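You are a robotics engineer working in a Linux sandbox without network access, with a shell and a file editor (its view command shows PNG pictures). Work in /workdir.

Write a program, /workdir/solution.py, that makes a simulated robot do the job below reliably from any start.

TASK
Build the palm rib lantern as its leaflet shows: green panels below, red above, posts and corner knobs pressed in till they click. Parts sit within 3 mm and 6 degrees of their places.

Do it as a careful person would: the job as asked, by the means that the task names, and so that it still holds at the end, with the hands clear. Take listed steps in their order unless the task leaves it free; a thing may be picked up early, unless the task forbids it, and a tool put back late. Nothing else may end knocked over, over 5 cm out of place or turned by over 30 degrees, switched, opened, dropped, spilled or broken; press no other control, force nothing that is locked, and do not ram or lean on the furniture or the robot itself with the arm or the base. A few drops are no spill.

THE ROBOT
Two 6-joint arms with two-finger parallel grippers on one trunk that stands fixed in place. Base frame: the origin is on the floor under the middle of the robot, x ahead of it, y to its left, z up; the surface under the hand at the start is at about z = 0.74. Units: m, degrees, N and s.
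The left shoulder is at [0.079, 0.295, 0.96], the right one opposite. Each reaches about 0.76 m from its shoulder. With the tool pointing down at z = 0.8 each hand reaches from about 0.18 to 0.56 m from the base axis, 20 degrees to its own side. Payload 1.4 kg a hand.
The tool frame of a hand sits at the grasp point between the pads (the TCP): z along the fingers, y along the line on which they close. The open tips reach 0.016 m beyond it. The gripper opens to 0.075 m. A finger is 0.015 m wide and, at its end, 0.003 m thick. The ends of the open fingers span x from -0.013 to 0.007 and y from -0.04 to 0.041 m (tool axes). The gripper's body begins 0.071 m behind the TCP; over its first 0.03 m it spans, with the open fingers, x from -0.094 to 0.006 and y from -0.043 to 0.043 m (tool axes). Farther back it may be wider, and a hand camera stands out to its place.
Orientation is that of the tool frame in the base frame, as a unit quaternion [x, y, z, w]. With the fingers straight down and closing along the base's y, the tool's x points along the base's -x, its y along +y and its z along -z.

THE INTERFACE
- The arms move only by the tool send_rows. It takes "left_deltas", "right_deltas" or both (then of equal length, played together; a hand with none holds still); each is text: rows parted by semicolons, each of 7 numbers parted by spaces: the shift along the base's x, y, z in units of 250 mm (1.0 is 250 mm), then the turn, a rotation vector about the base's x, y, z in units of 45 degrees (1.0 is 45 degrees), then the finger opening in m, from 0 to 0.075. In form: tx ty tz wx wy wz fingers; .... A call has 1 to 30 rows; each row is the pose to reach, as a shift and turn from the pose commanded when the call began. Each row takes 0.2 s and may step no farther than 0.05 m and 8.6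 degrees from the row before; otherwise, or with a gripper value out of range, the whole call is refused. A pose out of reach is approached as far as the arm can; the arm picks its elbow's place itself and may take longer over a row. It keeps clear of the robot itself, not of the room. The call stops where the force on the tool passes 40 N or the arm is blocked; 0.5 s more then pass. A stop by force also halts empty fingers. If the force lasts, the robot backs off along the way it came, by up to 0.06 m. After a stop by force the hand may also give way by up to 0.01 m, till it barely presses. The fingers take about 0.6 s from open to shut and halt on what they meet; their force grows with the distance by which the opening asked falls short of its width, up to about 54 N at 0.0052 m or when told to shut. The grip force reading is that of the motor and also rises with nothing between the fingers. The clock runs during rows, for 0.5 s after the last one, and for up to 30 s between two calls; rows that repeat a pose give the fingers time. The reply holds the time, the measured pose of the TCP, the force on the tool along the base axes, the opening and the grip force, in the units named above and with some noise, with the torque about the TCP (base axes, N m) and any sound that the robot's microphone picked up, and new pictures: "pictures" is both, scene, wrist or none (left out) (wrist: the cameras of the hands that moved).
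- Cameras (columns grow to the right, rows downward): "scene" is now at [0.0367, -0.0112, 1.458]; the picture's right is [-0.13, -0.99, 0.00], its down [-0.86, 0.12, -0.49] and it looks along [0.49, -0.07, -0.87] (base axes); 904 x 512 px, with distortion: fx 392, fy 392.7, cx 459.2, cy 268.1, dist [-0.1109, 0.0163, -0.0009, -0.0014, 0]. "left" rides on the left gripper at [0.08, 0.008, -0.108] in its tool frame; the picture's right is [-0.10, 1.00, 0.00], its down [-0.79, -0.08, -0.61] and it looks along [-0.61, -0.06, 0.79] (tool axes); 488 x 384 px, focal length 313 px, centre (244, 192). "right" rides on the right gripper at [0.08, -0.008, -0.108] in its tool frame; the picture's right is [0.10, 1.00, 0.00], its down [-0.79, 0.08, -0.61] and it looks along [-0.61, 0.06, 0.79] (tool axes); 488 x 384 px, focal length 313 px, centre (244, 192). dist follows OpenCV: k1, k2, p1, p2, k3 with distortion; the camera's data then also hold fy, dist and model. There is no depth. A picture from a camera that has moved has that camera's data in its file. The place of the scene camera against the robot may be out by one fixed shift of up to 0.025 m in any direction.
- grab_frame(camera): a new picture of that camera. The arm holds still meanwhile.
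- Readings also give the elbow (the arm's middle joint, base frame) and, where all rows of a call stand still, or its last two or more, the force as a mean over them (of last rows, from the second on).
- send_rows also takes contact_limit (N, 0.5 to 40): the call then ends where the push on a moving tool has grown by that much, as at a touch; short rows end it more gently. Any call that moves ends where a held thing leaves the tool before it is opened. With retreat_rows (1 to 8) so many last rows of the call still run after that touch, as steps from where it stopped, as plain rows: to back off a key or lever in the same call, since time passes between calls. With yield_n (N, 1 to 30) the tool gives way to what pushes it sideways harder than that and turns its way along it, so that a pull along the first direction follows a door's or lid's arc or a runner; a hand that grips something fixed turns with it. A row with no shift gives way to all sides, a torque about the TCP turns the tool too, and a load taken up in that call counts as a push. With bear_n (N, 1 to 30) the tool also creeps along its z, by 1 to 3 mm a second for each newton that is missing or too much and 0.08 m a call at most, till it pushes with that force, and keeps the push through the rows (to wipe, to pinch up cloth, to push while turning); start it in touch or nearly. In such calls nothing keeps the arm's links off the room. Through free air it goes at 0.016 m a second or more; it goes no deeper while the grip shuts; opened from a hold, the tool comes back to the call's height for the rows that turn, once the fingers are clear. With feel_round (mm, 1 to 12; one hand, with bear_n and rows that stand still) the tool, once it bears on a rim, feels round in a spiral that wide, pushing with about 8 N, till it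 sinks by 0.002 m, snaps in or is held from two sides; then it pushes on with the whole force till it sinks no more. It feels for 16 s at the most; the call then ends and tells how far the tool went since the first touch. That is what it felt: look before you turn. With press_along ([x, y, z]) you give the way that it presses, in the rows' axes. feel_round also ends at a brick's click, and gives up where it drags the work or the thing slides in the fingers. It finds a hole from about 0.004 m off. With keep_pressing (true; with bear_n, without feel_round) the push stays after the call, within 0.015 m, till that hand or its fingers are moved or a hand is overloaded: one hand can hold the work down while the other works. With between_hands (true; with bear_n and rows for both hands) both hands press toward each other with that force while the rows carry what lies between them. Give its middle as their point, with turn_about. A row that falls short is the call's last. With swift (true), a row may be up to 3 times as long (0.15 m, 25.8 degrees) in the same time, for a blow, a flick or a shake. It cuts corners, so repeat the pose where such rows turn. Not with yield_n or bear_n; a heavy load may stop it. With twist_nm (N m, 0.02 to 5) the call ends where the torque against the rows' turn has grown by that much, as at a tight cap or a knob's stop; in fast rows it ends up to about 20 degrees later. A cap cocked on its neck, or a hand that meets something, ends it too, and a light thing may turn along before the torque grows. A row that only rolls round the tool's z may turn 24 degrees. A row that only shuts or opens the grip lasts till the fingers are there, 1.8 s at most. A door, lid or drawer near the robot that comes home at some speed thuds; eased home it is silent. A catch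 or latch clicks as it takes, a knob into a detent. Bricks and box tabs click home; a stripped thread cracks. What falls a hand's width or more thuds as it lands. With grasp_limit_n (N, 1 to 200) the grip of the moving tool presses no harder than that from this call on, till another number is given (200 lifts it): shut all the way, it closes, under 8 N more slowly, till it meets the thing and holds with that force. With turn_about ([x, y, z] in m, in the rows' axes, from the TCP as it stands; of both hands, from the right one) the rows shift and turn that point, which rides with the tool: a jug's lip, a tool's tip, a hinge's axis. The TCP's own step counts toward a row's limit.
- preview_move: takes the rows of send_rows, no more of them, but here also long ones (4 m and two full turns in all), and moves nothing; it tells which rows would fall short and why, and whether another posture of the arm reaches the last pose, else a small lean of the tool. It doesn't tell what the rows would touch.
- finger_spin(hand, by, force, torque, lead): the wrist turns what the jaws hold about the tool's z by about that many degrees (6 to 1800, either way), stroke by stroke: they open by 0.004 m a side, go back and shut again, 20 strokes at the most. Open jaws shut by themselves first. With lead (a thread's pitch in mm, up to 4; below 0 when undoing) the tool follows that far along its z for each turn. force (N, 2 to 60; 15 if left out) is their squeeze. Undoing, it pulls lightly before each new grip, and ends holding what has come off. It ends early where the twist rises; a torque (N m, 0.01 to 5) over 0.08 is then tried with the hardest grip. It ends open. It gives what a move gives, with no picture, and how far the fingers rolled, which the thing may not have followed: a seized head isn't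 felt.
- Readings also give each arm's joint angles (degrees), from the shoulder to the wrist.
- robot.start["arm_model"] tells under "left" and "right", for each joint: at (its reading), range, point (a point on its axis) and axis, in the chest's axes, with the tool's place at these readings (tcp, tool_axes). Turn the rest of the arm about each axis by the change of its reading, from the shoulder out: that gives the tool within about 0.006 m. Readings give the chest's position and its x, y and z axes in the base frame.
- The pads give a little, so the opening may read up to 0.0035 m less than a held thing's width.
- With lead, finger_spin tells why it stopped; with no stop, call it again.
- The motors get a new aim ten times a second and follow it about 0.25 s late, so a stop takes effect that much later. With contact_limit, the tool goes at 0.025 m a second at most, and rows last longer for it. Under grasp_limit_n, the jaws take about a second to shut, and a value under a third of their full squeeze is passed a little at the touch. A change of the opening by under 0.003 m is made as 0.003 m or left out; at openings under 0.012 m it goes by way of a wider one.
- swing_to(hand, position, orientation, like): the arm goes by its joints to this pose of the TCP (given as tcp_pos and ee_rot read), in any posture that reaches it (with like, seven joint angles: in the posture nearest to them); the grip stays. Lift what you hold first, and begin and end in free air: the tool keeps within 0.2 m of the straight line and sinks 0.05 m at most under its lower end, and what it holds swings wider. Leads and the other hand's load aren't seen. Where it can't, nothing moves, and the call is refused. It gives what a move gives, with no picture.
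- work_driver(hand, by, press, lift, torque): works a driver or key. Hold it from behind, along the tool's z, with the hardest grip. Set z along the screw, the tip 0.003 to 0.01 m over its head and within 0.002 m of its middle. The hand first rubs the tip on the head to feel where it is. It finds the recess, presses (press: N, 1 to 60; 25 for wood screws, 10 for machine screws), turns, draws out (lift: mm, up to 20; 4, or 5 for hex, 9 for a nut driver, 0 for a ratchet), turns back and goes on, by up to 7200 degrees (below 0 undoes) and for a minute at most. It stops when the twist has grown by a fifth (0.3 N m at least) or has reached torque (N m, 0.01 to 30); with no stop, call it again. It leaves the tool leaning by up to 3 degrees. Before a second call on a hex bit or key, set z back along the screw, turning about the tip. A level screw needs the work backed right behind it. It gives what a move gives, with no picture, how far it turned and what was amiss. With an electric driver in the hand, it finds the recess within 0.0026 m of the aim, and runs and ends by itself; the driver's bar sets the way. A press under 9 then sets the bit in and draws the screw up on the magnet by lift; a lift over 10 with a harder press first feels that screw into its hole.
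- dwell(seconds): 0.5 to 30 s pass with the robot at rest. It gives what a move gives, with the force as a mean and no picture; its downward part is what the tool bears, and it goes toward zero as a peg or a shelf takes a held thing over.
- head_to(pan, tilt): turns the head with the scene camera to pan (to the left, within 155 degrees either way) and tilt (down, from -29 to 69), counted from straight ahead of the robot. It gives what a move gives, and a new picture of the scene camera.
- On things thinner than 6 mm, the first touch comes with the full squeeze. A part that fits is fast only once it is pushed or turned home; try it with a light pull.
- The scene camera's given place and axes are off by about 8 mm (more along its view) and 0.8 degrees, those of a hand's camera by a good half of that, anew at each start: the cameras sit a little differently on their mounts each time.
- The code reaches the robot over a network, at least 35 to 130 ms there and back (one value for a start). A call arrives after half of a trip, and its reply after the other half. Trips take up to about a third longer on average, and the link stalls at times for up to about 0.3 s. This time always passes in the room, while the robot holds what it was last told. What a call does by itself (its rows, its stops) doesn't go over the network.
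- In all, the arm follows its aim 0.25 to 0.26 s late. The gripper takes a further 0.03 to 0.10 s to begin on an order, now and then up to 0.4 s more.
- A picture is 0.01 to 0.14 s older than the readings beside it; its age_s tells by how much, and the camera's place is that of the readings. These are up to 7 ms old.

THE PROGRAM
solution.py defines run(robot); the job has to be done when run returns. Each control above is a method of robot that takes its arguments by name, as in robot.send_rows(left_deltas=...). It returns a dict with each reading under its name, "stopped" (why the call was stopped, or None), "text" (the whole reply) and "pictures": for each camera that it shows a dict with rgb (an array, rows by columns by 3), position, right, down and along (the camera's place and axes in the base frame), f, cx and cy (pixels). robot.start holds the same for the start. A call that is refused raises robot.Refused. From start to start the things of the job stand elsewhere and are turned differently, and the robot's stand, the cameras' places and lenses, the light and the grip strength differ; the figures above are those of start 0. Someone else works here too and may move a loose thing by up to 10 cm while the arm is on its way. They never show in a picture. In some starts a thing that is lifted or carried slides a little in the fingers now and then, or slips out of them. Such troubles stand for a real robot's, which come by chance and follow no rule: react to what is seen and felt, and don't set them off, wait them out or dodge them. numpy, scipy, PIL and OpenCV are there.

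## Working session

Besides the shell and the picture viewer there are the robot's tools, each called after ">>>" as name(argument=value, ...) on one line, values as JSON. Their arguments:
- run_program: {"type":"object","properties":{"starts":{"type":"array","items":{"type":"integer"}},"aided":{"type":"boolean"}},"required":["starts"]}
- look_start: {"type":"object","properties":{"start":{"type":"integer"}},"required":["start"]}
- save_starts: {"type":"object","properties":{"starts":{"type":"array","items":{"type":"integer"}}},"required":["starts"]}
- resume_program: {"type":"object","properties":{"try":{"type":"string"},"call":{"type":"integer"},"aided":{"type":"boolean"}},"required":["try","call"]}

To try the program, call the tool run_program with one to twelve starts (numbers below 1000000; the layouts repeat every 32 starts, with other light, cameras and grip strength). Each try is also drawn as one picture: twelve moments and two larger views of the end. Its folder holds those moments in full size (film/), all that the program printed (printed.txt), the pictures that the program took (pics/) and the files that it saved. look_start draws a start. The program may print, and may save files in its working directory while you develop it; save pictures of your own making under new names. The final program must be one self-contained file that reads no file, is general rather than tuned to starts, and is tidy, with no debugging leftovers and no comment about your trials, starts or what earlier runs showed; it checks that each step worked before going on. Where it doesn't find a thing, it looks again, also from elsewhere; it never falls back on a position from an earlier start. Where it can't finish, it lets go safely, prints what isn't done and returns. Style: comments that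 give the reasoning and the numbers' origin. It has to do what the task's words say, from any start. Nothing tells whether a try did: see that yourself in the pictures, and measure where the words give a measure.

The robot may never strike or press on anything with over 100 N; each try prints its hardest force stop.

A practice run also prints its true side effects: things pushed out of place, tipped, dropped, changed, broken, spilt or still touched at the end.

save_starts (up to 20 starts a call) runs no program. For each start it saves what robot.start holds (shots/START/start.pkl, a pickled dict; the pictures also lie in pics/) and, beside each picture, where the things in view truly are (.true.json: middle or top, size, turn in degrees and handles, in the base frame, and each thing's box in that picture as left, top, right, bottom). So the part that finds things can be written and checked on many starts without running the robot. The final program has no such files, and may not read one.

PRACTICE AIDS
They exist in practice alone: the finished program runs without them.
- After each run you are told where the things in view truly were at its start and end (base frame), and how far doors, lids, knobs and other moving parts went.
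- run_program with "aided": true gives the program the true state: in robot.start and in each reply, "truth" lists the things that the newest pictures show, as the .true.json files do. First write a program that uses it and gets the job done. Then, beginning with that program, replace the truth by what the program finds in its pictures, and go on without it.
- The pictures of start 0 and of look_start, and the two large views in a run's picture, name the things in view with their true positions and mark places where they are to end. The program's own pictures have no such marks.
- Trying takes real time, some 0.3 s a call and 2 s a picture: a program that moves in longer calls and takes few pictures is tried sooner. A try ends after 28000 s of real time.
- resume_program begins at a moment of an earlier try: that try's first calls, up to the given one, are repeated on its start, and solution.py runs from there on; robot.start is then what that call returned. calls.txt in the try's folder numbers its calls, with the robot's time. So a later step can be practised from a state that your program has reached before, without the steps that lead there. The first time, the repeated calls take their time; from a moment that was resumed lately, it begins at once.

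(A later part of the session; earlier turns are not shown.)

```bash
cd /workdir && cat src/p5*.py
```

```text
# -------------------------------------------------------------------------------------- motion

def between(start, end, shares):
    """Poses on the straight way from one pose to another."""
    poses = shift(*(start[:3, 3] + np.outer(shares, end[:3, 3] - start[:3, 3])).T)
    whole = Rotation.from_matrix(end[:3, :3] @ start[:3, :3].T).as_rotvec()
    poses[:, :3, :3] = Rotation.from_rotvec(np.outer(shares, whole)).as_matrix() @ start[:3, :3]
    return poses


def ease(share):
    return 0.15 * share + 0.85 * share ** 2 * (3 - 2 * share)


def step_sizes(poses):
    """Metres and degrees from each pose to the next."""
    steps = twist_of(inverse(poses[:-1]) @ poses[1:])
    return length(steps[:, :3]), np.degrees(length(steps[:, 3:]))


def in_rows(start, poses):
    """The poses, with more put in wherever a step is longer than a row may be (50 mm, 8.6 degrees)."""
    way = np.array([start, *poses])
    metres, degrees = step_sizes(way)
    counts = np.maximum(metres / 0.049, degrees / 8.5).astype(int) + 1
    return np.vstack([between(a, b, np.arange(1, count + 1) / count) for a, b, count in zip(way, poses, counts)])


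class Arm(Linkage):
    """Moves one arm by true poses: it plans round the things and undoes the readings' errors."""

    # Swung out to the side, clear of the scene camera's view and of the other arm.
    PARKED = np.array([-60.0, -10, 100, 80, 90, 0])
    # Shoulder, elbow and wrist with the hand drawn up high over all things.
    RAISED = np.array([-8.0, 75, 75])
    # Shoulder and elbow are shaken against each other, so that the tool itself hardly moves.
    SHAKE = np.array([1, 1, -1, 1, 1, 1])
    # N m per radian, from the torques read against the joints' lag while pressing.
    STIFFNESS = np.array([80, 80, 80, 10, 10, 10])

    def __init__(self, bench, side):
        super().__init__(bench, side)
        self.bench, self.other, self.held, self.held_width = bench, None, None, 0.0
        self.take_readings(bench.robot.start)
        self.camera.given = inverse(self.read_pose) @ Picture(bench.robot.start["pictures"][side]).given
        self.command, self.grip, self.astray = self.read_pose, self.opening, False
        self.lead = np.zeros(6)  # how far the joints' command has been found to need to run ahead
        self.stops = []  # poses of the tool that have led to trouble; later plans shun them

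    # ---- room

    def gaps(self, joints, opening=None, skip=(), load=None, others=None, higher=0.0):
        """The least gap to anything, for each row of true joint angles and with the arm so much higher.

        load is a kind and its pose in the tool frame, to be carried along.  others are the postures
        of the other arm to allow for, if not the present one.
        """
        joints = np.atleast_2d(joints)
        opening = self.opening if opening is None else opening
        hand = bare = hand_balls(self.sign, opening)
        if load:
            hand = np.vstack([hand, np.c_[carry(load[1], load[0].cloud), np.zeros(len(load[0].cloud))]])
        links = link_balls(self.sign, joints)
        points = np.concatenate([carry(self.pose_at(joints), hand[:, :3]), carry(self.stand, links[:, :10, :3])], 1)
        flat = np.asfortranarray(points.reshape(-1, 3) + higher * Z)
        deck = DECK.gaps(self.stand, flat)
        gaps = np.minimum(flat[:, 2] - TABLE, deck)
        for thing in self.world.things:
            if len(thing.kind.blocks) and thing not in skip and thing is not self.held:
                gaps = np.minimum(gaps, thing.kind.gaps(thing.pose, flat))
        gaps = (gaps.reshape(len(joints), -1) - np.r_[hand[:, 3], links[0, :10, 3]]).min(1)
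        close = deck.reshape(len(joints), -1)[:, :len(bare)].min(1) < FAR
        if close.any():
            gaps[close] = np.minimum(gaps[close], self.leeway(self.as_read(joints[close]), opening, higher))
        return np.minimum(gaps, self.apart(joints, others))

    def leeway(self, commands, opening, higher=0.0):
        """How much nearer to itself the robot would let the hand come, for each row of commanded joints."""
        hand = hand_balls(self.sign, opening)
        points = carry(tool_pose(self.sign, commands), hand[:, :3]) + higher * Z
        gaps = KEEP_OUT.gaps(np.eye(4), points.reshape(-1, 3)).reshape(len(commands), -1) - hand[:, 3]
        return gaps.min(1) - KEEP_OUT_GAP

    def apart(self, joints, others=None):
        """The gap to the other arm alone."""
        links = link_balls(self.sign, joints)
        others = link_balls(self.other.sign, self.other.joints if others is None else others).reshape(-1, 4)
        gaps = length(links[:, :, None, :3] - others[:, :3]) - links[:, :, None, 3] - others[:, 3]
        return np.minimum(gaps.min((1, 2)) - 0.005, FAR)

    def blinds(self):
        """Balls over all of the arm but the fingers, whose shape is known better."""
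        hand = hand_balls(self.sign, 0.0)
        hand = np.vstack([hand[hand[:, 3] > 0], np.array(box([-80, -45, -10], [-35, 0, 35], [-88], [25])) * MM])
        links = link_balls(self.sign, self.joints)[:10]
        return np.vstack([np.c_[carry(self.pose, hand[:, :3]), hand[:, 3]], links])

    def load(self):
        return self.held and (self.held.kind, self.held.local)

    def route(self, goal, margin):
        """Corners of a way in joint space to the goal that keeps the margin, except near its ends."""
        start = self.joints
        ends = self.gaps([start, goal], load=self.load())
        places = self.pose_at(np.array([start, goal]))[:, :3, 3]

        def clear(a, b):
            path = a + np.outer(np.linspace(0, 1, 2 + int(np.abs(b - a).max() / 1.5)), b - a)
            away = length(self.pose_at(path)[:, None, :3, 3] - places)
            needed = np.minimum((ends - 1.5 * MM + 0.15 * away).min(1), margin)
            return all((self.gaps(path[k::5], load=self.load()) >= needed[k::5]).all() for k in (2, 0, 3, 1, 4) if k < len(path))

        def onward(tree):
            """Steps to try from a tree of ways: up from its root at first, then at random from any end."""
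            root = tree[0][0]
            for k in (1, 2, 3, 4):
                yield tree[0], self.joints_at(shift(z=0.04 * k) @ self.pose_at(root))
                yield tree[0], np.r_[root[0], root[1:4] + k / 4 * (self.RAISED - root[1:4]), root[4:]]
            for _ in range(120):
                way = tree[rng.integers(len(tree))]
                step = rng.normal(0, [20, 12, 15, 20, 15, 25]) + np.r_[0, (self.RAISED - way[-1][1:4]) / 2, 0, 0]
                yield way, way[-1] + rng.uniform(0.15, 1) * step

        def straightened(corners):
            for k in range(len(corners) - 1, 1, -1):
                if clear(corners[0], corners[k]):
                    return [corners[k]] + straightened(corners[k:])
            return corners[1:2] and corners[1:2] + straightened(corners[1:])

        if clear(start, goal):
            return [goal]
        outs, ins, rng = [[start]], [[goal]], self.world.rng
        for steps in zip(onward(outs), onward(ins)):
            for (way, end), tree, others in zip(steps, (outs, ins), (ins, outs)):
                if self.room(end) > 1 and clear(way[-1], end):
                    tree.append(way + [end])
                    for other in sorted(others, key=lambda other: length(other[-1] - end))[:3]:
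                        if clear(end, other[-1]):
                            out, into = (tree[-1], other) if tree is outs else (other, tree[-1])
                            return straightened(out + into[::-1])
        if margin > 0.015:
            return self.route(goal, margin / 2)
        self.stops.append(self.pose_at(goal))
        raise Trouble(f"no clear way for the {self.side} arm")

    # ---- moves

    def send(self, poses, grip=None, pressing=False, **options):
        """Plays commanded poses as rows, and returns whether all were played.

        Only a hand that is pressing may be stopped on the way.
        """
        self.grip = float(np.clip(self.grip if grip is None else grip, 0, 0.075))
        poses = in_rows(self.command, poses)
        for first in range(0, len(poses), 30):
            part = np.array([self.command, *poses[first:first + 30]])
            turns = Rotation.from_matrix(part[1:, :3, :3] @ self.command[:3, :3].T).as_rotvec(degrees=True)
            rows = np.c_[(part[1:, :3, 3] - self.command[:3, 3]) / 0.25, turns / 45, np.full(len(turns), self.grip)]
            text = "; ".join(" ".join(f"{value:.6f}" for value in row) for row in rows)
            reply = self.bench.call("send_rows", **{self.side + "_deltas": text}, **options)
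            stopped = reply["stopped"] or next((reply[key] for key in reply if "out of reach" in key), None)
            self.command = self.left_at(part, stopped) if stopped else part[-1]
            if stopped:
                self.astray, self.lead = True, np.zeros(6)
                self.other.astray |= bool(reply["stopped"])
                break
        self.check_hold()
        self.other.check_hold()
        if stopped:
            self.stops.append(self.pose)
            if not pressing:
                raise Trouble(f"the {self.side} arm did not get all the way ({stopped})")
        return not stopped

    def left_at(self, poses, message):
        """About where the command is after a call that ended early: a row that falls short leaves it
        as far on as it could get, and a stop leaves it at the reading."""
        short = re.search(r"row (\d+).*short by ([\d.]+) m", str(message))
        if not short:
            return self.read_pose
        row = poses[int(short[1]) - 1:][:2]
        return between(*row, [max(1 - float(short[2]) / max(step_sizes(row)[0][0], MM), 0)])[0]

    def check_hold(self):
        # The pads give, so the opening reads up to 3.5 mm under the width.
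        if self.held and not -4 * MM < self.opening - self.held_width < 2 * MM:
            part, self.held = self.held, None
            part.hand_over(None)
            self.bench.lose(part, dropped=True)
            raise Trouble(f"the fingers stand {self.opening / MM:.0f} mm apart, so do not hold the {part.kind.name}")

    def regain(self):
        """Ties the command to a known pose again, which only swing_to takes.  Needs free air."""
        if self.astray:
            self.bench.call("swing_to", hand=self.side, position=self.command[:3, 3].tolist(),
                            orientation=Rotation.from_matrix(self.command[:3, :3]).as_quat().tolist())
            self.astray = False

    def command_for(self, joints):
        if self.room(joints) < -5:
            raise Trouble(f"out of the {self.side} arm's reach")
        return tool_pose(self.sign, self.reading_for(joints) + self.lead)

    def travel(self, goal, margin=0.03, grip=None):
        """Goes to these true joint angles through free air."""
        self.regain()
        self.lead = np.zeros(6)
        start, poses = joints_for(self.sign, self.command), []
        for corner in self.route(goal, margin):
            corner = self.reading_for(corner)
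            for count in itertools.count(2):
                # Easing in and out, and a pause at each corner, keep the lagging arm on its way.
                share = np.linspace(0, 1, count)
                leg = tool_pose(self.sign, start + np.outer(ease(share), corner - start))
                metres, degrees = step_sizes(leg)
                if metres.max() < 0.046 and degrees.max() < 8.2 and metres[-1] < 0.012:
                    break
            start, poses = corner, poses + list(leg[1:]) + [leg[-1]]
        # For half a second after a brisk stop the hand can be degrees from its reading.
        self.send(poses + poses[-1:] * 2, grip)

    def glide(self, pose, step=0.01, **options):
        """Goes straight to a true pose, by so many metres a row."""
        end = self.command_for(self.joints_at(pose))
        metres, degrees = step_sizes(np.array([self.command, end]))
        count = int(max(metres[0] / step, degrees[0] / 4)) + 1
        self.send(between(self.command, end, ease(np.r_[1:count + 1, count, count] / count)), **options)

    def set_grip(self, opening, **options):
        self.send([self.command] * 2, grip=opening, **options)

    def miss(self, pose, points):
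        """How far points of the tool are from where they would be at this pose; height counts less."""
        return length((carry(self.pose, points) - carry(pose, points)) * [1, 1, 0.4]).max()

    def strain(self, force, read):
        """How far the joints' commands must run ahead of their readings for the tool to push so hard.

        The wrist is so soft that a command straight down would bend it and shove the work aside.
        """
        wrench = np.r_[force, np.cross(tool_pose(self.sign, read)[:3, 3], force)]
        return np.degrees(joint_twists(self.sign, read).T @ wrench / self.STIFFNESS)

    def pulse(self, force):
        """Pushes with a force that swells and ebbs in one call, as a strained arm at rest counts as
        blocked.  False if the robot cuts it short."""
        swell = np.r_[1:11, 10:-1:-1, 0] / 10
        joints = joints_for(self.sign, self.command) + np.outer(swell, self.strain(force, self.read))
        return self.send(tool_pose(self.sign, joints), pressing=True)

    def shiver(self, poses, amplitudes, push=0.0):
        """Goes along true poses with the joints' commands shaken to and fro by so many degrees, and
        bearing down with so many newtons.

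        Friction holds each joint up to 0.6 degrees short of its command.  A shake of that size frees
        them all and hardly shows at the tool.
        """
        joints = self.joints_at(poses)
        if self.room(joints).min() < -5:
            raise Trouble(f"out of the {self.side} arm's reach")
        shake = np.outer(amplitudes * np.resize([1, 1, -1, -1], len(poses)), self.SHAKE)
        joints = joints + self.reading_for(joints[-1]) - joints[-1] + self.lead + self.strain(-push * Z, self.read)
        self.send(tool_pose(self.sign, np.vstack([joints + shake, joints[-1]])))
        # The shake leaves the backlash somewhere in the middle.
        self.slack = np.zeros(6)
        self.fade([0.7, 0.9, 0.9, 0.9, 0.9, 0.9], np.maximum(self.DRIFT, 0.7 * self.BACKLASH))
        self.correct(np.zeros(30))

    def settle(self, pose, points, within, tries=4):
        """Brings the tool to a true pose close by.  Every move ends with a chance error of about half
        a millimetre, so only a part of what a dying shake leaves is added to the next command."""
        for attempt in range(tries):
            if self.miss(pose, points) < within:
                return
            if attempt:
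                self.lead = np.clip(self.lead + 0.4 * (self.joints_at(pose) - self.joints), -0.5, 0.5)
            elif self.miss(pose, points) > 0.006:
                self.glide(pose)
            self.shiver(np.array([pose] * 28), np.linspace(0.7, 0.1, 28))

    def park(self):
        if np.abs(self.joints - self.PARKED).max() > 8:
            self.travel(self.PARKED)
```

```bash
cd /workdir && cat src/p6*.py
```

```text
# ------------------------------------------------------------------------- looking at the bench

AREA = ((0.14, 0.80), (-0.72, 0.62))  # all of the table that the hands can reach
# How far the parts may stand off the middle of their seats.
IN_SEAT = {PANEL_RACK: spread([1 * MM, 0.6 * MM, 0.1 * MM], [1.2, 0.1, 0.3]), POST_RACK: spread(0.3 * MM, 0.3),
           BASE: spread([0.7 * MM, 0.7 * MM, 1.5 * MM], 0.7)}


class Seat:
    """A place for a kind of part, on a parent or on the table.

    entry is how far over it the part first meets something, and clicks whether it is pressed home.
    """

    def __init__(self, kind, parent, local, entry=0.0, clicks=False):
        self.kind, self.parent, self.local, self.entry, self.clicks = kind, parent, local, entry, clicks

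    @property
    def pose(self):
        return self.local if self.parent is None else self.parent.pose @ self.local


class Bench(World):
    """The robot at its table: it finds the kit, calibrates the arms and keeps track of all parts."""

    def __init__(self, robot):
        super().__init__()
        self.robot = robot
        self.arms = [Arm(self, side) for side in SIDES]
        self.arms[0].other, self.arms[1].other = self.arms[::-1]
        # The scene camera's stated errors, with the lean of the robot's stand on top.
        self.head = Camera(self, spread([15 * MM, 15 * MM, 20 * MM], 1.1))
        self.parts = []  # all that lies on the table or stands in a rack, and the racks
        self.lost = []  # those that are not where they were thought to be
        self.dropped = set()  # those that may have fallen over, till it has been seen how they lie
        self.seats = []  # in the racks and in the lantern
        self.unclicked = {}  # parts that stand loose in the lantern, and how often each has been pressed
        self.empty_places = []  # where a close look has shown no thing of a kind, whatever the scene camera says
        self.sounds, self.faults = [], []
        self.wall = self.overview = self.shots = None
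        self.base = self.add(BASE)
        self.lose(self.base)

    def call(self, name, **arguments):
        reply = getattr(self.robot, name)(**arguments)
        for arm in self.arms:
            if arm.side + "_tcp_pos" in reply:
                arm.take_readings(reply)
        self.sounds.append(reply.get("heard", ""))
        return reply

    def park(self):
        """Swings the hands aside, the outer one first; one that holds a part only if something is missing."""
        for arm in sorted(self.arms, key=lambda arm: -arm.pose[1, 3] * arm.sign):
            if not arm.held or self.lost:
                arm.park()

    def take_picture(self, camera):
        name = "scene" if camera is self.head else camera.arm.side
        picture = Picture(self.call("grab_frame", camera=name)["pictures"][name])
        if camera is self.head:
            camera.given = picture.given
        else:  # a picture's axes are given more finely than the tool's, but its place has an offset of its own
            camera.arm.take_pose(camera.arm.read_pose[:3, 3], (picture.given @ inverse(camera.given))[:3, :3], camera.arm.read)
        picture.blinds = np.vstack([arm.blinds() for arm in self.arms if arm is not camera.arm])
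        return picture

    def look(self, cameras, *wanted):
        """Takes pictures and fits the things to them, the large and steady ones first.

        Returns for each of the wanted things whether it is there, or None where it is hidden.
        A thing is believed to have shifted or gone only after a pause and a second look.
        """
        steady = [thing for thing in self.of_kind(BASE, FRAME, POST_RACK, PANEL_RACK) if not isinstance(thing.parent, Arm)]
        first = [thing for thing in wanted if thing.kind in FINGERS.values() or thing in steady]
        for again in (False, True):
            self.shots = [(self.take_picture(camera), camera) for camera in cameras]
            before, found = self.snapshot(), {}
            for thing in dict.fromkeys(first + steady + list(wanted)):
                if thing in self.things and thing in wanted:
                    found[thing] = self.recognise(thing)
                elif thing in self.things:
                    # A corner of a thing that was not aimed at is easily mistaken, so it is not searched for.
                    self.fit_shots(thing, enough=0.8, doubt=4)
            if again or not {"shifted", "gone"} & set(found.values()):
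                return [None if found.get(thing) is None else found[thing] != "gone" for thing in wanted]
            self.restore(before)
            self.call("dwell", seconds=1)

    def fit_shots(self, thing, **options):
        # A hand's own camera sees a held panel edge on, which can mislead, so it comes last.
        shots = sorted(self.shots, key=lambda shot: shot[1].arm is thing.parent)
        return np.array([self.observe(thing, *shot, **options) for shot in shots], float)

    def mishaps(self, thing):
        """Moves a thing's estimate, in turn, to each of the ways in which it may have shifted."""
        before, holder = self.snapshot(), thing.parent
        held = isinstance(holder, Arm)
        if held or holder is self.base:
            # A post's long edges fit wherever it has slid to, so each height is tried by itself.
            for slide in np.arange(0, 0.031, 0.005):
                self.restore(before)
                if held:
                    pads = holder.pose @ shift(*GRIP_POINT)
                    thing.local = shift(*-slide * pads[2, :3] * [1, 0, 1]) @ thing.local
                    thing.loosen_about(pads, spread([3 * MM, 0.4 * MM, 3 * MM], [2, 6, 2]))
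                else:  # a part in the lantern is guided, so can only stand too high
                    thing.local = shift(z=slide + 0.005) @ thing.local
                    thing.loosen(spread([0, 0, 2.5 * MM], 0))
                yield
        else:
            (holder or thing).let_slide(0.012, 8)
            yield

    def recognise(self, thing):
        """Fits a thing in the last pictures: it is 'there', 'shifted' or 'gone', or hidden (None)."""
        before, height = self.snapshot(), thing.pose[2, 3]
        shares = self.fit_shots(thing)
        shown = ~np.isnan(shares)
        if not shown.any():
            return None
        held, share = isinstance(thing.parent, Arm), shares[shown].mean()
        # Pale wood before pale wood shows half of its edges; an empty place shows a third at the most.
        best = max(share + 0.08, 0.7), "there" if shares[shown].max() >= 0.4 else "gone", self.snapshot()
        if share < (0.92 if held else 0.8) and thing in self.parts:
            self.restore(before)
            if self.vouched_for(thing):
                return "there"
            for _ in self.mishaps(thing):
                share = np.nan_to_num(self.fit_shots(thing))[shown].mean()
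                if share > best[0] and (held or thing.pose[2, 3] > height - 4 * MM) and self.plain_to_see(thing):
                    best = share, "shifted", self.snapshot()
            self.restore(best[2])
        return best[1]

    def plain_to_see(self, thing):
        """Whether a loose part shows its colour in the last pictures; a sliver of edges fits almost anywhere."""
        loose = thing.parent is None and thing is not self.base
        return not loose or max(self.evidence(thing, *shot) or 0 for shot in self.shots) > 0.3

    def vouched_for(self, thing):
        """Whether a base, of which only a sliver may show, has its posts or its frame where they belong."""
        witnesses = [part for part in self.things if part.parent is thing is self.base and part.kind in (POST, FRAME)]
        shares = np.array([self.fit_shots(part, enough=2, doubt=4) for part in witnesses])
        return not np.isnan(shares).all() and np.nanmean(shares) > 0.7  # one post alone can fit by the wrong ribs

    def of_kind(self, *kinds):
        return [thing for thing in self.parts if thing.kind in kinds]

    def add(self, kind, local=np.eye(4), deviations=np.zeros(6), parent=None):
        self.parts.append(Thing(self, kind, local, deviations, parent))
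        return self.parts[-1]

    def lose(self, thing, dropped=False):
        if thing not in self.lost:
            self.lost.append(thing)
            self.things.remove(thing)
        if thing.kind in (LYING if dropped else RACKED):
            self.dropped.add(thing)

    def free_seats(self, kind, in_lantern):
        """The empty seats for a kind of part, either in the lantern or in its rack."""
        def taken(seat):
            return any(thing.parent is seat.parent and (thing.kind is kind or not in_lantern)
                       and length(thing.local[:2, 3] - seat.local[:2, 3]) < 0.02 for thing in self.things)

        return [seat for seat in self.seats if seat.kind is kind and (seat.parent is self.base) == in_lantern and not taken(seat)]

    def back_in_seat(self, part, picture, camera):
        """Whether a lost part shows in its rack, or in the seat over which it was lost; it is then put there."""
        under = [seat for seat in self.free_seats(part.kind, True) if length(seat.pose[:2, 3] - part.pose[:2, 3]) < 0.02]
        for seat in self.free_seats(part.kind, False) + under:
            if seat.parent not in self.lost and (self.evidence(seat, picture, camera) or 0) > 0.25:
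                part.put(seat.parent, seat.local, IN_SEAT[seat.parent.kind])
                self.things.append(part)
                if seat.clicks:
                    self.unclicked[part] = 0
                return True
        return False

    def find_on_table(self, thing, picture, camera, area, enough):
        """Whether a lost thing shows on the table, turned as nearly as can be as it was; it is then put there."""
        kind, contents = thing.kind, [part for part in self.things if part.parent is thing]
        over = thing in self.dropped
        rests = fallen(kind) if over else turn("z", yaw_of(thing.pose)) @ upright(kind)
        shunned = [place for missed, place in self.empty_places if missed is kind and camera is self.head]
        others = [other for other in self.things if other not in contents]
        thing.kind, self.things = filled(kind, [(part.kind, part.local) for part in contents]), others + [thing]
        found = self.locate(thing, rests, picture, camera, area, 0.55 if over else enough, shunned)
        # How a fallen part lies shows only from close by, so the scene camera merely tells where to look.
        found = found and not (over and camera is self.head)
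        thing.kind, self.things = kind, others + [thing] * found + contents
        return found

    def search_picture(self, picture, camera, area=AREA, clear_only=False):
        """Looks for the lost things.  Three quarters of a thing's edges can fit on another thing, so
        clear finds come first."""
        for enough, thing in itertools.product([0.85] if clear_only else [0.85, 0.55], self.lost[:]):
            if thing in self.lost and (self.back_in_seat(thing, picture, camera)
                                       or self.find_on_table(thing, picture, camera, area, enough)):
                self.lost.remove(thing)

    def survey(self):
        """Finds the kit with the scene camera, with both arms out of the way."""
        self.park()
        self.call("head_to", pan=0, tilt=62)
        picture = self.overview = self.take_picture(self.head)
        rack = self.find_rack(PANEL_RACK, PANELS[GREEN], PANEL_SLOTS, picture)
        for slot in PANEL_SLOTS:
            self.add(self.weave(rack.pose @ slot, picture), slot, IN_SEAT[PANEL_RACK], rack)
            self.seats += [Seat(kind, rack, slot, SLOT_DEPTH) for kind in PANELS.values()]
        rack = self.find_rack(POST_RACK, POST, POST_SLOTS, picture)
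        for slot in POST_SLOTS:
            self.add(POST, slot, IN_SEAT[POST_RACK], rack)
            self.seats.append(Seat(POST, rack, slot, SLOT_DEPTH))
        for kind in [FRAME, ROOF, CUP, CANDLE] + [KNOB] * 4:
            self.lose(self.add(kind))
        self.search_picture(picture, self.head, clear_only=True)
        self.fence(picture)
        Thing(self, DECK_FRONT, np.eye(4), np.zeros(6))  # no sooner: the camera's place was too little known

    def find_rack(self, kind, contents, slots, picture):
        rack = self.add(filled(kind, [(contents, slot) for slot in slots]))
        if not self.locate(rack, upright(kind), picture, self.head, AREA):
            raise Trouble(f"the {kind.name} is not to be seen")
        rack.kind = kind
        return rack

    def weave(self, pose, picture):
        """The kind of the panel at this pose, by the colour of its weave."""
        points = carry(inverse(self.head.pose) @ pose, np.array(box(range(-36, 37, 4), [0], range(26, 44, 3))) * MM)
        green, red = (share.mean() for share in picture.shares_at(points, GREEN, RED))
        if max(green, red) < 0.15:
            raise Trouble("a slot of the panel rack shows no weave")
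        return PANELS[GREEN if green > red else RED]

    def fence(self, picture):
        """Puts a wall where the bare table ends behind the kit: at the leaflet and at others' things.

        The table is scanned along rays from under the camera, as that is where tall things seem to lie.
        """
        xs, slopes, eye = np.arange(0.38, 0.90, 0.005), np.arange(-1.0, 1.0, 0.012), self.head.pose[:3, 3]
        ys = eye[1] + np.outer(xs - eye[0], slopes)
        points = carry(inverse(self.head.pose), shift(xs[:, None], ys, TABLE)[..., :3, 3])
        layers = np.stack([picture.shares[BLUE], 1.0 - picture.covered(self.things, self.head.pose)])
        blue, shown = picture.shares_at(points, 0, 1, layers=layers)
        strange, found = shown * (1 - blue), np.full(len(slopes), len(xs) - 1)
        for i in range(len(xs) - 14, 3, -1):
            found[(blue[i - 4:i].mean(0) > 0.5) & (strange[i:i + 14].mean(0) > 0.85)] = i
        # The leaflet's foot is missed at its corners and behind the posts, so an end also counts
        # for 6 cm to either side, unless the table is seen to go on there.
        nearest = [found[max(j - 7, 0):j + 8].min() for j in range(len(slopes))]
        ends = [i if strange[i:i + 5, j].max() > 0.75 or blue[i:i + 10, j].mean() < 0.25 else found[j]
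                for j, i in enumerate(nearest)]
        blocks, first = [], 0
        for j in range(1, len(slopes) + 1):
            if j == len(slopes) or np.ptp(ends[first:j + 1]) > 2:
                i = min(ends[first:j])
                x, span = xs[i] / MM, (ys[i, first] / MM - 4, ys[i, j - 1] / MM + 4)
                if x < 820:  # the leaflet leans back by more than 25 degrees
                    blocks += [block((x, x + 100), span, (0, 60)), block((x + 25, x + 125), span, (60, 280))]
                first = j
        kind = obstacle("wall", blocks or [block((900, 1000), (-600, 600), (0, 280))])
        self.wall = self.wall or Thing(self, kind, shift(z=TABLE), np.zeros(6))
        self.wall.kind = kind

    def bare(self, points, ignoring=()):
        """Whether the last overview shows bare table at the points, or one of the ignored things."""
        picture = self.overview
        layers = np.maximum(picture.shares[BLUE], cv2.dilate(picture.covered(ignoring, self.head.pose), np.ones((5, 5))))
        return picture.shares_at(carry(inverse(self.head.pose), points), 0, layers=layers[None])[0] > 0.5

    def views(self, arm, target, distances, pitches=(-15, 45), aside=0.0, count=400):
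        """Random true joint angles from which the arm's camera sees the target clear of the fingers."""
        def draw(low, high):
            return self.rng.uniform(low, high, count)

        heading = np.degrees(np.arctan2(target[1] - arm.sign * SHOULDER[1], target[0] - SHOULDER[0]))
        axes = pointing(heading + draw(-65, 65), draw(*pitches)) @ turn("x", draw(-15, 15))
        mount = arm.camera.given @ arm.camera.error
        # The fingers fill the picture's lower half, so the target is put about 14 degrees above its middle.
        rays = np.c_[draw(-aside, aside), -0.25 + draw(0, aside / 2), np.ones(count)]
        aims = carry(mount, draw(*distances)[:, None] * unit(rays))
        joints = arm.joints_at(shift(*target) @ axes @ shift(*-aims.T))
        return joints[arm.room(joints) > 8]

    def calibrate(self, arm):
        """Shows the arm's camera the large parts from postures as unlike as can be."""
        arm.other.park()
        targets = [thing for thing in self.of_kind(BASE, FRAME, POST_RACK, PANEL_RACK) if thing not in self.lost
                   and (thing.kind is BASE or arm.sign * thing.pose[1, 3] > 0)]
        targets.sort(key=lambda thing: thing.kind is not BASE)
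        visited, seen = [], 0
        for target in (targets * 14)[:14]:
            # At first the hand may be 4 cm from where it is thought to be.
            margin = 0.055 if seen < 2 else 0.03
            views = self.views(arm, target.pose[:3, 3] + 0.02 * Z, (0.2, 0.3))
            novelty = np.min([length(views - joints) for joints in visited], 0) if visited else -length(views[:, 4:] - [90, 0])
            views = views[np.argsort(-novelty)[:60]]
            views = views[arm.gaps(views) >= margin] if len(views) else views
            if not len(views):
                continue
            visited.append(views[0])
            try:
                arm.travel(views[0], margin)
            except Trouble as trouble:
                print(f"Trouble: {trouble}.")
                continue
            self.shots = [(self.take_picture(arm.camera), arm.camera)]
            # The fingers, seen a few times, tie the camera to the tool.
            for finger in arm.fingers * (seen < 3):
                self.fit_shots(finger)
            # All else rests on these fits, so only good ones are learnt from.
            if self.fit_shots(target, enough=0.85)[0] >= 0.85:
                seen += 1
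                for thing in self.of_kind(BASE, FRAME, POST_RACK, PANEL_RACK):
                    if thing is not target and thing not in self.lost:
                        self.fit_shots(thing, enough=0.85, doubt=4)
                if seen >= 3:
                    self.search_picture(*self.shots[0], clear_only=True)
            if seen == 7:
                break
        if seen < 5:
            raise Trouble(f"the {arm.side} hand's camera does not find the kit")
```

```bash
cd /workdir && cat src/p7*.py
```

```text
# ------------------------------------------------------------------------------ choosing a grip

STANDOFF = 0.085  # from this far back the open hand's camera sees a part whole


def holds(points, pitches, best_pitch, width, play, cost=0.0, frame=np.eye(4)):
    """A family of grips: the tool's poses in the part's frame, their costs, widths and openings.

    points are where on the part the pads may close, across its y axis, with the fingers pitched as
    in pointing(); best_pitch is the pitch that suits the part's seat.  width lies between the pads,
    and play is how much wider they open.  Sizes are given in millimetres, in the frame that is given
    or else in the part's own.
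    """
    rows = np.array([(*point, pitch, rank) for rank, point in enumerate(points) for pitch in pitches], float)
    return (frame @ shift(*rows[:, :3].T * MM) @ pointing(0, rows[:, 3]) @ shift(*-GRIP_POINT),
            cost + np.minimum(((rows[:, 3] - best_pitch) / 15) ** 2, 12) + 0.2 * rows[:, 4],
            np.full(len(rows), width * MM), np.full(len(rows), (width + play) * MM))


def righting_holds(aside, height, width, play):
    """Grips on a part that lies.  To stand it up the hand swings by 90 degrees, all that the table
    leaves to it.  They lie a little aside of the part's axis, so that the fingertips clear the table."""
    return [holds([(-side * aside, 0, height)], pitches, 0, width, play, cost=-5)
            for side, pitches in ((1, (58, 64, 70, 80, 95, 115)), (-1, (-42, -46, -52, -60, -75, -90)))]


def flat_holds(kind, heading, places, pitches, width, clear):
    """Grips from above across a long part that lies, at places along it from its middle and with the
    fingertips' lowest corner so far clear of the table."""
    frame = inverse(LYING[kind]) @ turn("z", heading)
    depths = 8 * (np.cos(np.radians(pitches)) + np.abs(np.sin(np.radians(pitches))))
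    return [holds([(x, 0, clear + depth) for x in places], [pitch], 10, width, 14, frame=frame)
            for pitch, depth in zip(pitches, depths)]


class Handling:
    """How a kind of part is held and put in.

    The shutting pads may tip it on its edge by one of the leans, which adds to the hand's reach.
    It is first brought to hover over its seat's mouth, higher than it can have slid down between
    the pads, and may be let go as far over the seat as one of the drops.
    """

    def __init__(self, *families, squeeze=200, leans=(0,), hover=18, drops=(0,)):
        self.grips, self.costs, self.widths, self.openings = map(np.concatenate, zip(*families))
        self.squeeze, self.hover, self.drops = squeeze, hover * MM, np.array(drops) * MM
        self.leans = shift(z=15 * MM) @ turn("x", leans) @ shift(z=-15 * MM)
        self.lean_costs = np.abs(leans) / 5


# At 22 degrees the hand follows a lower panel farthest down between the posts.
PANEL_HOLDS = holds([(0, 0, 53)], range(-10, 61, 5), 22, 6, 22)
HANDLING = {
    # The base is too wide for the hand, which takes it between the recess and an outer face.
    BASE: Handling(holds([(0, 49.2, 27.5), (0, -49.2, 27.5)], range(0, 41, 5), 12, 51.6, 14)),
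    # Where there is no room round the cup, its wall is pinched; the flat pads span 2 mm of its curve.
    CUP: Handling(holds([(0, 0, 20)], range(-45, 56, 5), 12, 44.6, 20),
                  holds([(0, 19.8, 20), (0, -19.8, 20)], range(0, 41, 10), 20, 5, 14, cost=8),
                  leans=(0, 10, -10), drops=(0, 3)),
    # The candle's shell is plastic, so it gets less than the full squeeze that wood and metal take.
    CANDLE: Handling(holds([(0, 0, 35)], range(-45, 56, 5), 12, 36, 20), *righting_holds(0, 33, 36, 20),
                     squeeze=40, leans=(0, 10, -10)),
    # At 10 degrees the fingertips are right under the wrist, which is best for pressing.
    POST: Handling(holds([(0, 0, 105), (0, 0, 92), (0, 0, 120)], range(0, 71, 5), 12, 18, 16),
                   *righting_holds(4, 105, 18, 16), hover=36),
    # The rack's slots let a panel lean by 9 degrees, and each degree adds 4 mm to the reach.
    PANELS[GREEN]: Handling(PANEL_HOLDS, leans=(0, 7, -7), drops=range(0, 50, 8)),
    PANELS[RED]: Handling(PANEL_HOLDS, leans=(0, 7, -7), drops=range(0, 20, 8)),
    FRAME: Handling(holds([(0, 57.35, 10.5), (0, -57.35, 10.5)], range(-10, 41, 5), 8, 35.3, 22)),
    # Grips off the middle are for a knob that stands close behind a rack, or at the end of the reach.
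    # There the camera all but touches the table, and the centre of the knob's dome is kept 2.5 mm
    # inside the pads' ends, from which it would be squeezed out.
    KNOB: Handling(holds([(0, 0, 13), (0, 0, 16), (0, 0, 19)], range(-45, 51, 5), 12, 20.6, 18),
                   holds([(4, 0, 17)], range(0, 41, 5), 12, 20.6, 18, cost=2),
                   holds([(-2.5, 0, 17), (-1, 0, 19), (0.5, 0, 21)], range(50, 57), 12, 20.6, 11, cost=1),
                   *righting_holds(3, 13, 20.6, 14),
                   leans=(0, 10, -10, 20, -20, 25, -25, 30, -30), drops=(0, 3, 6)),
    ROOF: Handling(holds([(0, 0, 42)], range(-45, 61, 5), 12, 21, 24)),
}
# A fallen post or panel is picked up near one end, which leaves room for the other hand to take it over.
PICKING_UP = {POST: Handling(*flat_holds(POST, 0, (-40, -55), range(-20, 51, 10), 18, 3),
                             *flat_holds(POST, 180, [52], range(-20, 11, 10), 18, 3))}
PICKING_UP.update({kind: Handling(*flat_holds(kind, 0, [42], range(-20, 31, 10), PANEL_HEIGHT, 2),
                                  *flat_holds(kind, 180, [42], range(-20, 31, 10), PANEL_HEIGHT, 2))
                   for kind in PANELS.values()})


def spins(kind):
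    """The turns that leave a kind of part as it was."""
    return turn("z", np.arange(0, 360, 360 / (kind.turns or 24)))


def backed(tool, distances):
    return tool[..., None, :, :] @ shift(z=-np.asarray(distances))


def raised(tool, heights):
    return shift(z=heights) @ tool[..., None, :, :]


def posture_costs(arm, paths):
    """For paths (..., n, 4, 4) of the tool: small where all joints stay far from their ends."""
    joints = arm.joints_at(paths)
    room = arm.room(joints).min(-1)
    twisted = np.nan_to_num((joints[..., 0, 4] - 90) ** 2 / 50 ** 2 + joints[..., 0, 5] ** 2 / 110 ** 2)
    costs = np.where(room > 1, (np.maximum(22 - room, 0) / 10) ** 2 + twisted, np.inf)
    for stop in arm.stops:
        # The squared difference of two sets of axes is about twice the squared angle between them.
        unlike = (((paths - stop)[..., :3, :] / [0.4, 0.4, 0.4, 0.03]) ** 2).sum((-1, -2)).min(-1)
        costs = costs + 5 * np.exp(-unlike / 2)
    return costs


def gap_cost(gap):
    """The hand arrives within about 2 mm, so less room than that is no room."""
    return np.inf if gap < 2.5 * MM else (max(0.012 - gap, 0) / 0.006) ** 2


def press_cost(arm, tool, opening):
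    """A press takes a command up to 10 cm beyond the tool, which the robot must still think possible.

    Posts click at a command for 28 N at the most.
    """
    read = arm.as_read(arm.joints_at(tool))
    command = read + arm.strain(-28 * Z, read)
    return 6 * max(step_up(arm.leeway(command[None], opening)[0], 0, -0.03), step_up(joint_room(command), 0, -5))


def cheapest(bounds, extra, limit=np.inf):
    """The least of bound + extra(index) over an array of bounds, with its index and extra's result."""
    best = (limit, None, None)
    for flat in np.argsort(bounds, axis=None):
        index = np.unravel_index(flat, bounds.shape)
        if bounds[index] >= best[0] - 0.15:
            break
        cost, result = extra(index, best[0] - bounds[index])
        if bounds[index] + cost < best[0]:
            best = (bounds[index] + cost, index, result)
    return best


def choose(arms, part, seats, limit=np.inf, turning=True, ways=HANDLING):
    """The best way to take a part and put it on one of the seats, or None if none is under the limit.

    A plan holds the part, the arm, the tool's pose in the part's frame before the pads shut (take)
    and after (grip), the seat as turned for this grip, and how high over it the part is let go (drop).
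    Without turning, the part ends on the seat as it is given.  A part that is held keeps its grip.
    """
    handling, turns = ways[part.kind], spins(part.kind)
    top = seats[0].entry + handling.hover
    grips, costs, widths, held = handling.grips, handling.costs, handling.widths, isinstance(part.parent, Arm)
    if held:
        arms, grips, costs, widths = [part.parent], inverse(part.local)[None], np.zeros(1), [part.parent.held_width]
    elif not turning:
        grips, costs, turns = np.vstack(turns[:, None] @ grips), np.tile(costs, len(turns)), turns[:1]
    tipped = np.vstack(turns @ handling.leans[:, None])
    takes = part.pose @ tipped @ grips[:, None]
    puts = (np.array([seat.pose for seat in seats])[:, None] @ turns)[None] @ grips[:, None, None]
    ways_in = backed(takes, np.linspace(0, STANDOFF, 5))
    ways_up = raised(takes, [0.015, 0.035])
    ways_down = raised(puts, np.linspace(0, top, 4))
    take_bounds = np.array([posture_costs(arm, np.concatenate([ways_in, ways_up], -3)) for arm in arms])
    take_bounds = np.zeros((1, 1, 1)) if held else take_bounds + np.repeat(handling.lean_costs, len(turns))
    put_bounds = np.array([posture_costs(arm, ways_down) for arm in arms])

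    def both_ends(index, limit):
        arm, grip = arms[index[0]], index[1]
        width, opening = widths[grip % len(widths)], handling.openings[grip % len(widths)]

        def gap(poses, opening, skip=()):
            """Brushing what lies under the hand does no harm, so room below it counts fourfold."""
            joints = arm.joints_at(poses)
            least = arm.gaps(joints, opening, skip, others=arm.PARKED).min() if arm.room(joints).min() > 0 else 0.0
            if not 0 < least < 0.012:
                return least
            return min(4 * least, arm.gaps(joints, opening, skip, others=arm.PARKED, higher=9 * MM).min())

        def take_cost(k, _):
            if held:
                return 0.0, None
            cost = gap_cost(gap(ways_in[grip][k], opening, [part]))
            return cost + gap_cost(gap(ways_up[grip][k], width, [part])) / 4 if cost < np.inf else cost, None

        def put_cost(k, _):
            best = (np.inf, 0.0)
            for drop in handling.drops:
                if drop / 0.02 < best[0]:
                    tool = shift(z=drop) @ puts[grip][k]
                    path = np.vstack([raised(tool, np.linspace(0, top - drop, 6)), backed(tool, [0.02, 0.04])])
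                    best = min(best, (drop / 0.02 + gap_cost(gap(path, width + 8 * MM, [part])), drop))
            pressed = seats[k[0]].clicks and best[0] < np.inf
            return best[0] + (press_cost(arm, puts[grip][k], width) if pressed else 0), best[1]

        def sifted(bounds, poses, opening):
            """Rules out, all at once, the poses at which the hand would be inside something."""
            bounds, left = bounds.copy(), bounds < limit + bounds.min()
            if left.any():
                bounds[left] += np.where(arm.gaps(arm.joints_at(poses[left]), opening, [part], others=arm.PARKED) > 0, 0, np.inf)
            return bounds

        bounds = take_bounds[index] if held else sifted(take_bounds[index], takes[grip], opening)
        take, spin, _ = cheapest(bounds, take_cost, limit + take_bounds[index].min())
        if spin is None:
            return np.inf, None
        bounds = sifted(put_bounds[index], shift(z=handling.drops[-1]) @ puts[grip], width + 8 * MM)
        put, where, drop = cheapest(bounds, put_cost, limit + put_bounds[index].min())
        if where is None:
            return np.inf, None
        goal, turned = seats[where[0]], turns[spin[0] % len(turns)]
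        seat = Seat(goal.kind, goal.parent, goal.local @ turns[where[1]] @ inverse(turned), goal.entry, goal.clicks)
        plan = SimpleNamespace(part=part, arm=arm, take=tipped[spin] @ grips[grip], grip=turned @ grips[grip],
                               width=width, opening=opening, seat=seat, drop=drop)
        return take + put - take_bounds[index].min() - put_bounds[index].min(), plan

    cost, _, plan = cheapest(costs + take_bounds.min(2) + put_bounds.min((2, 3)), both_ends, limit)
    if plan:
        plan.cost = cost
    return plan
```

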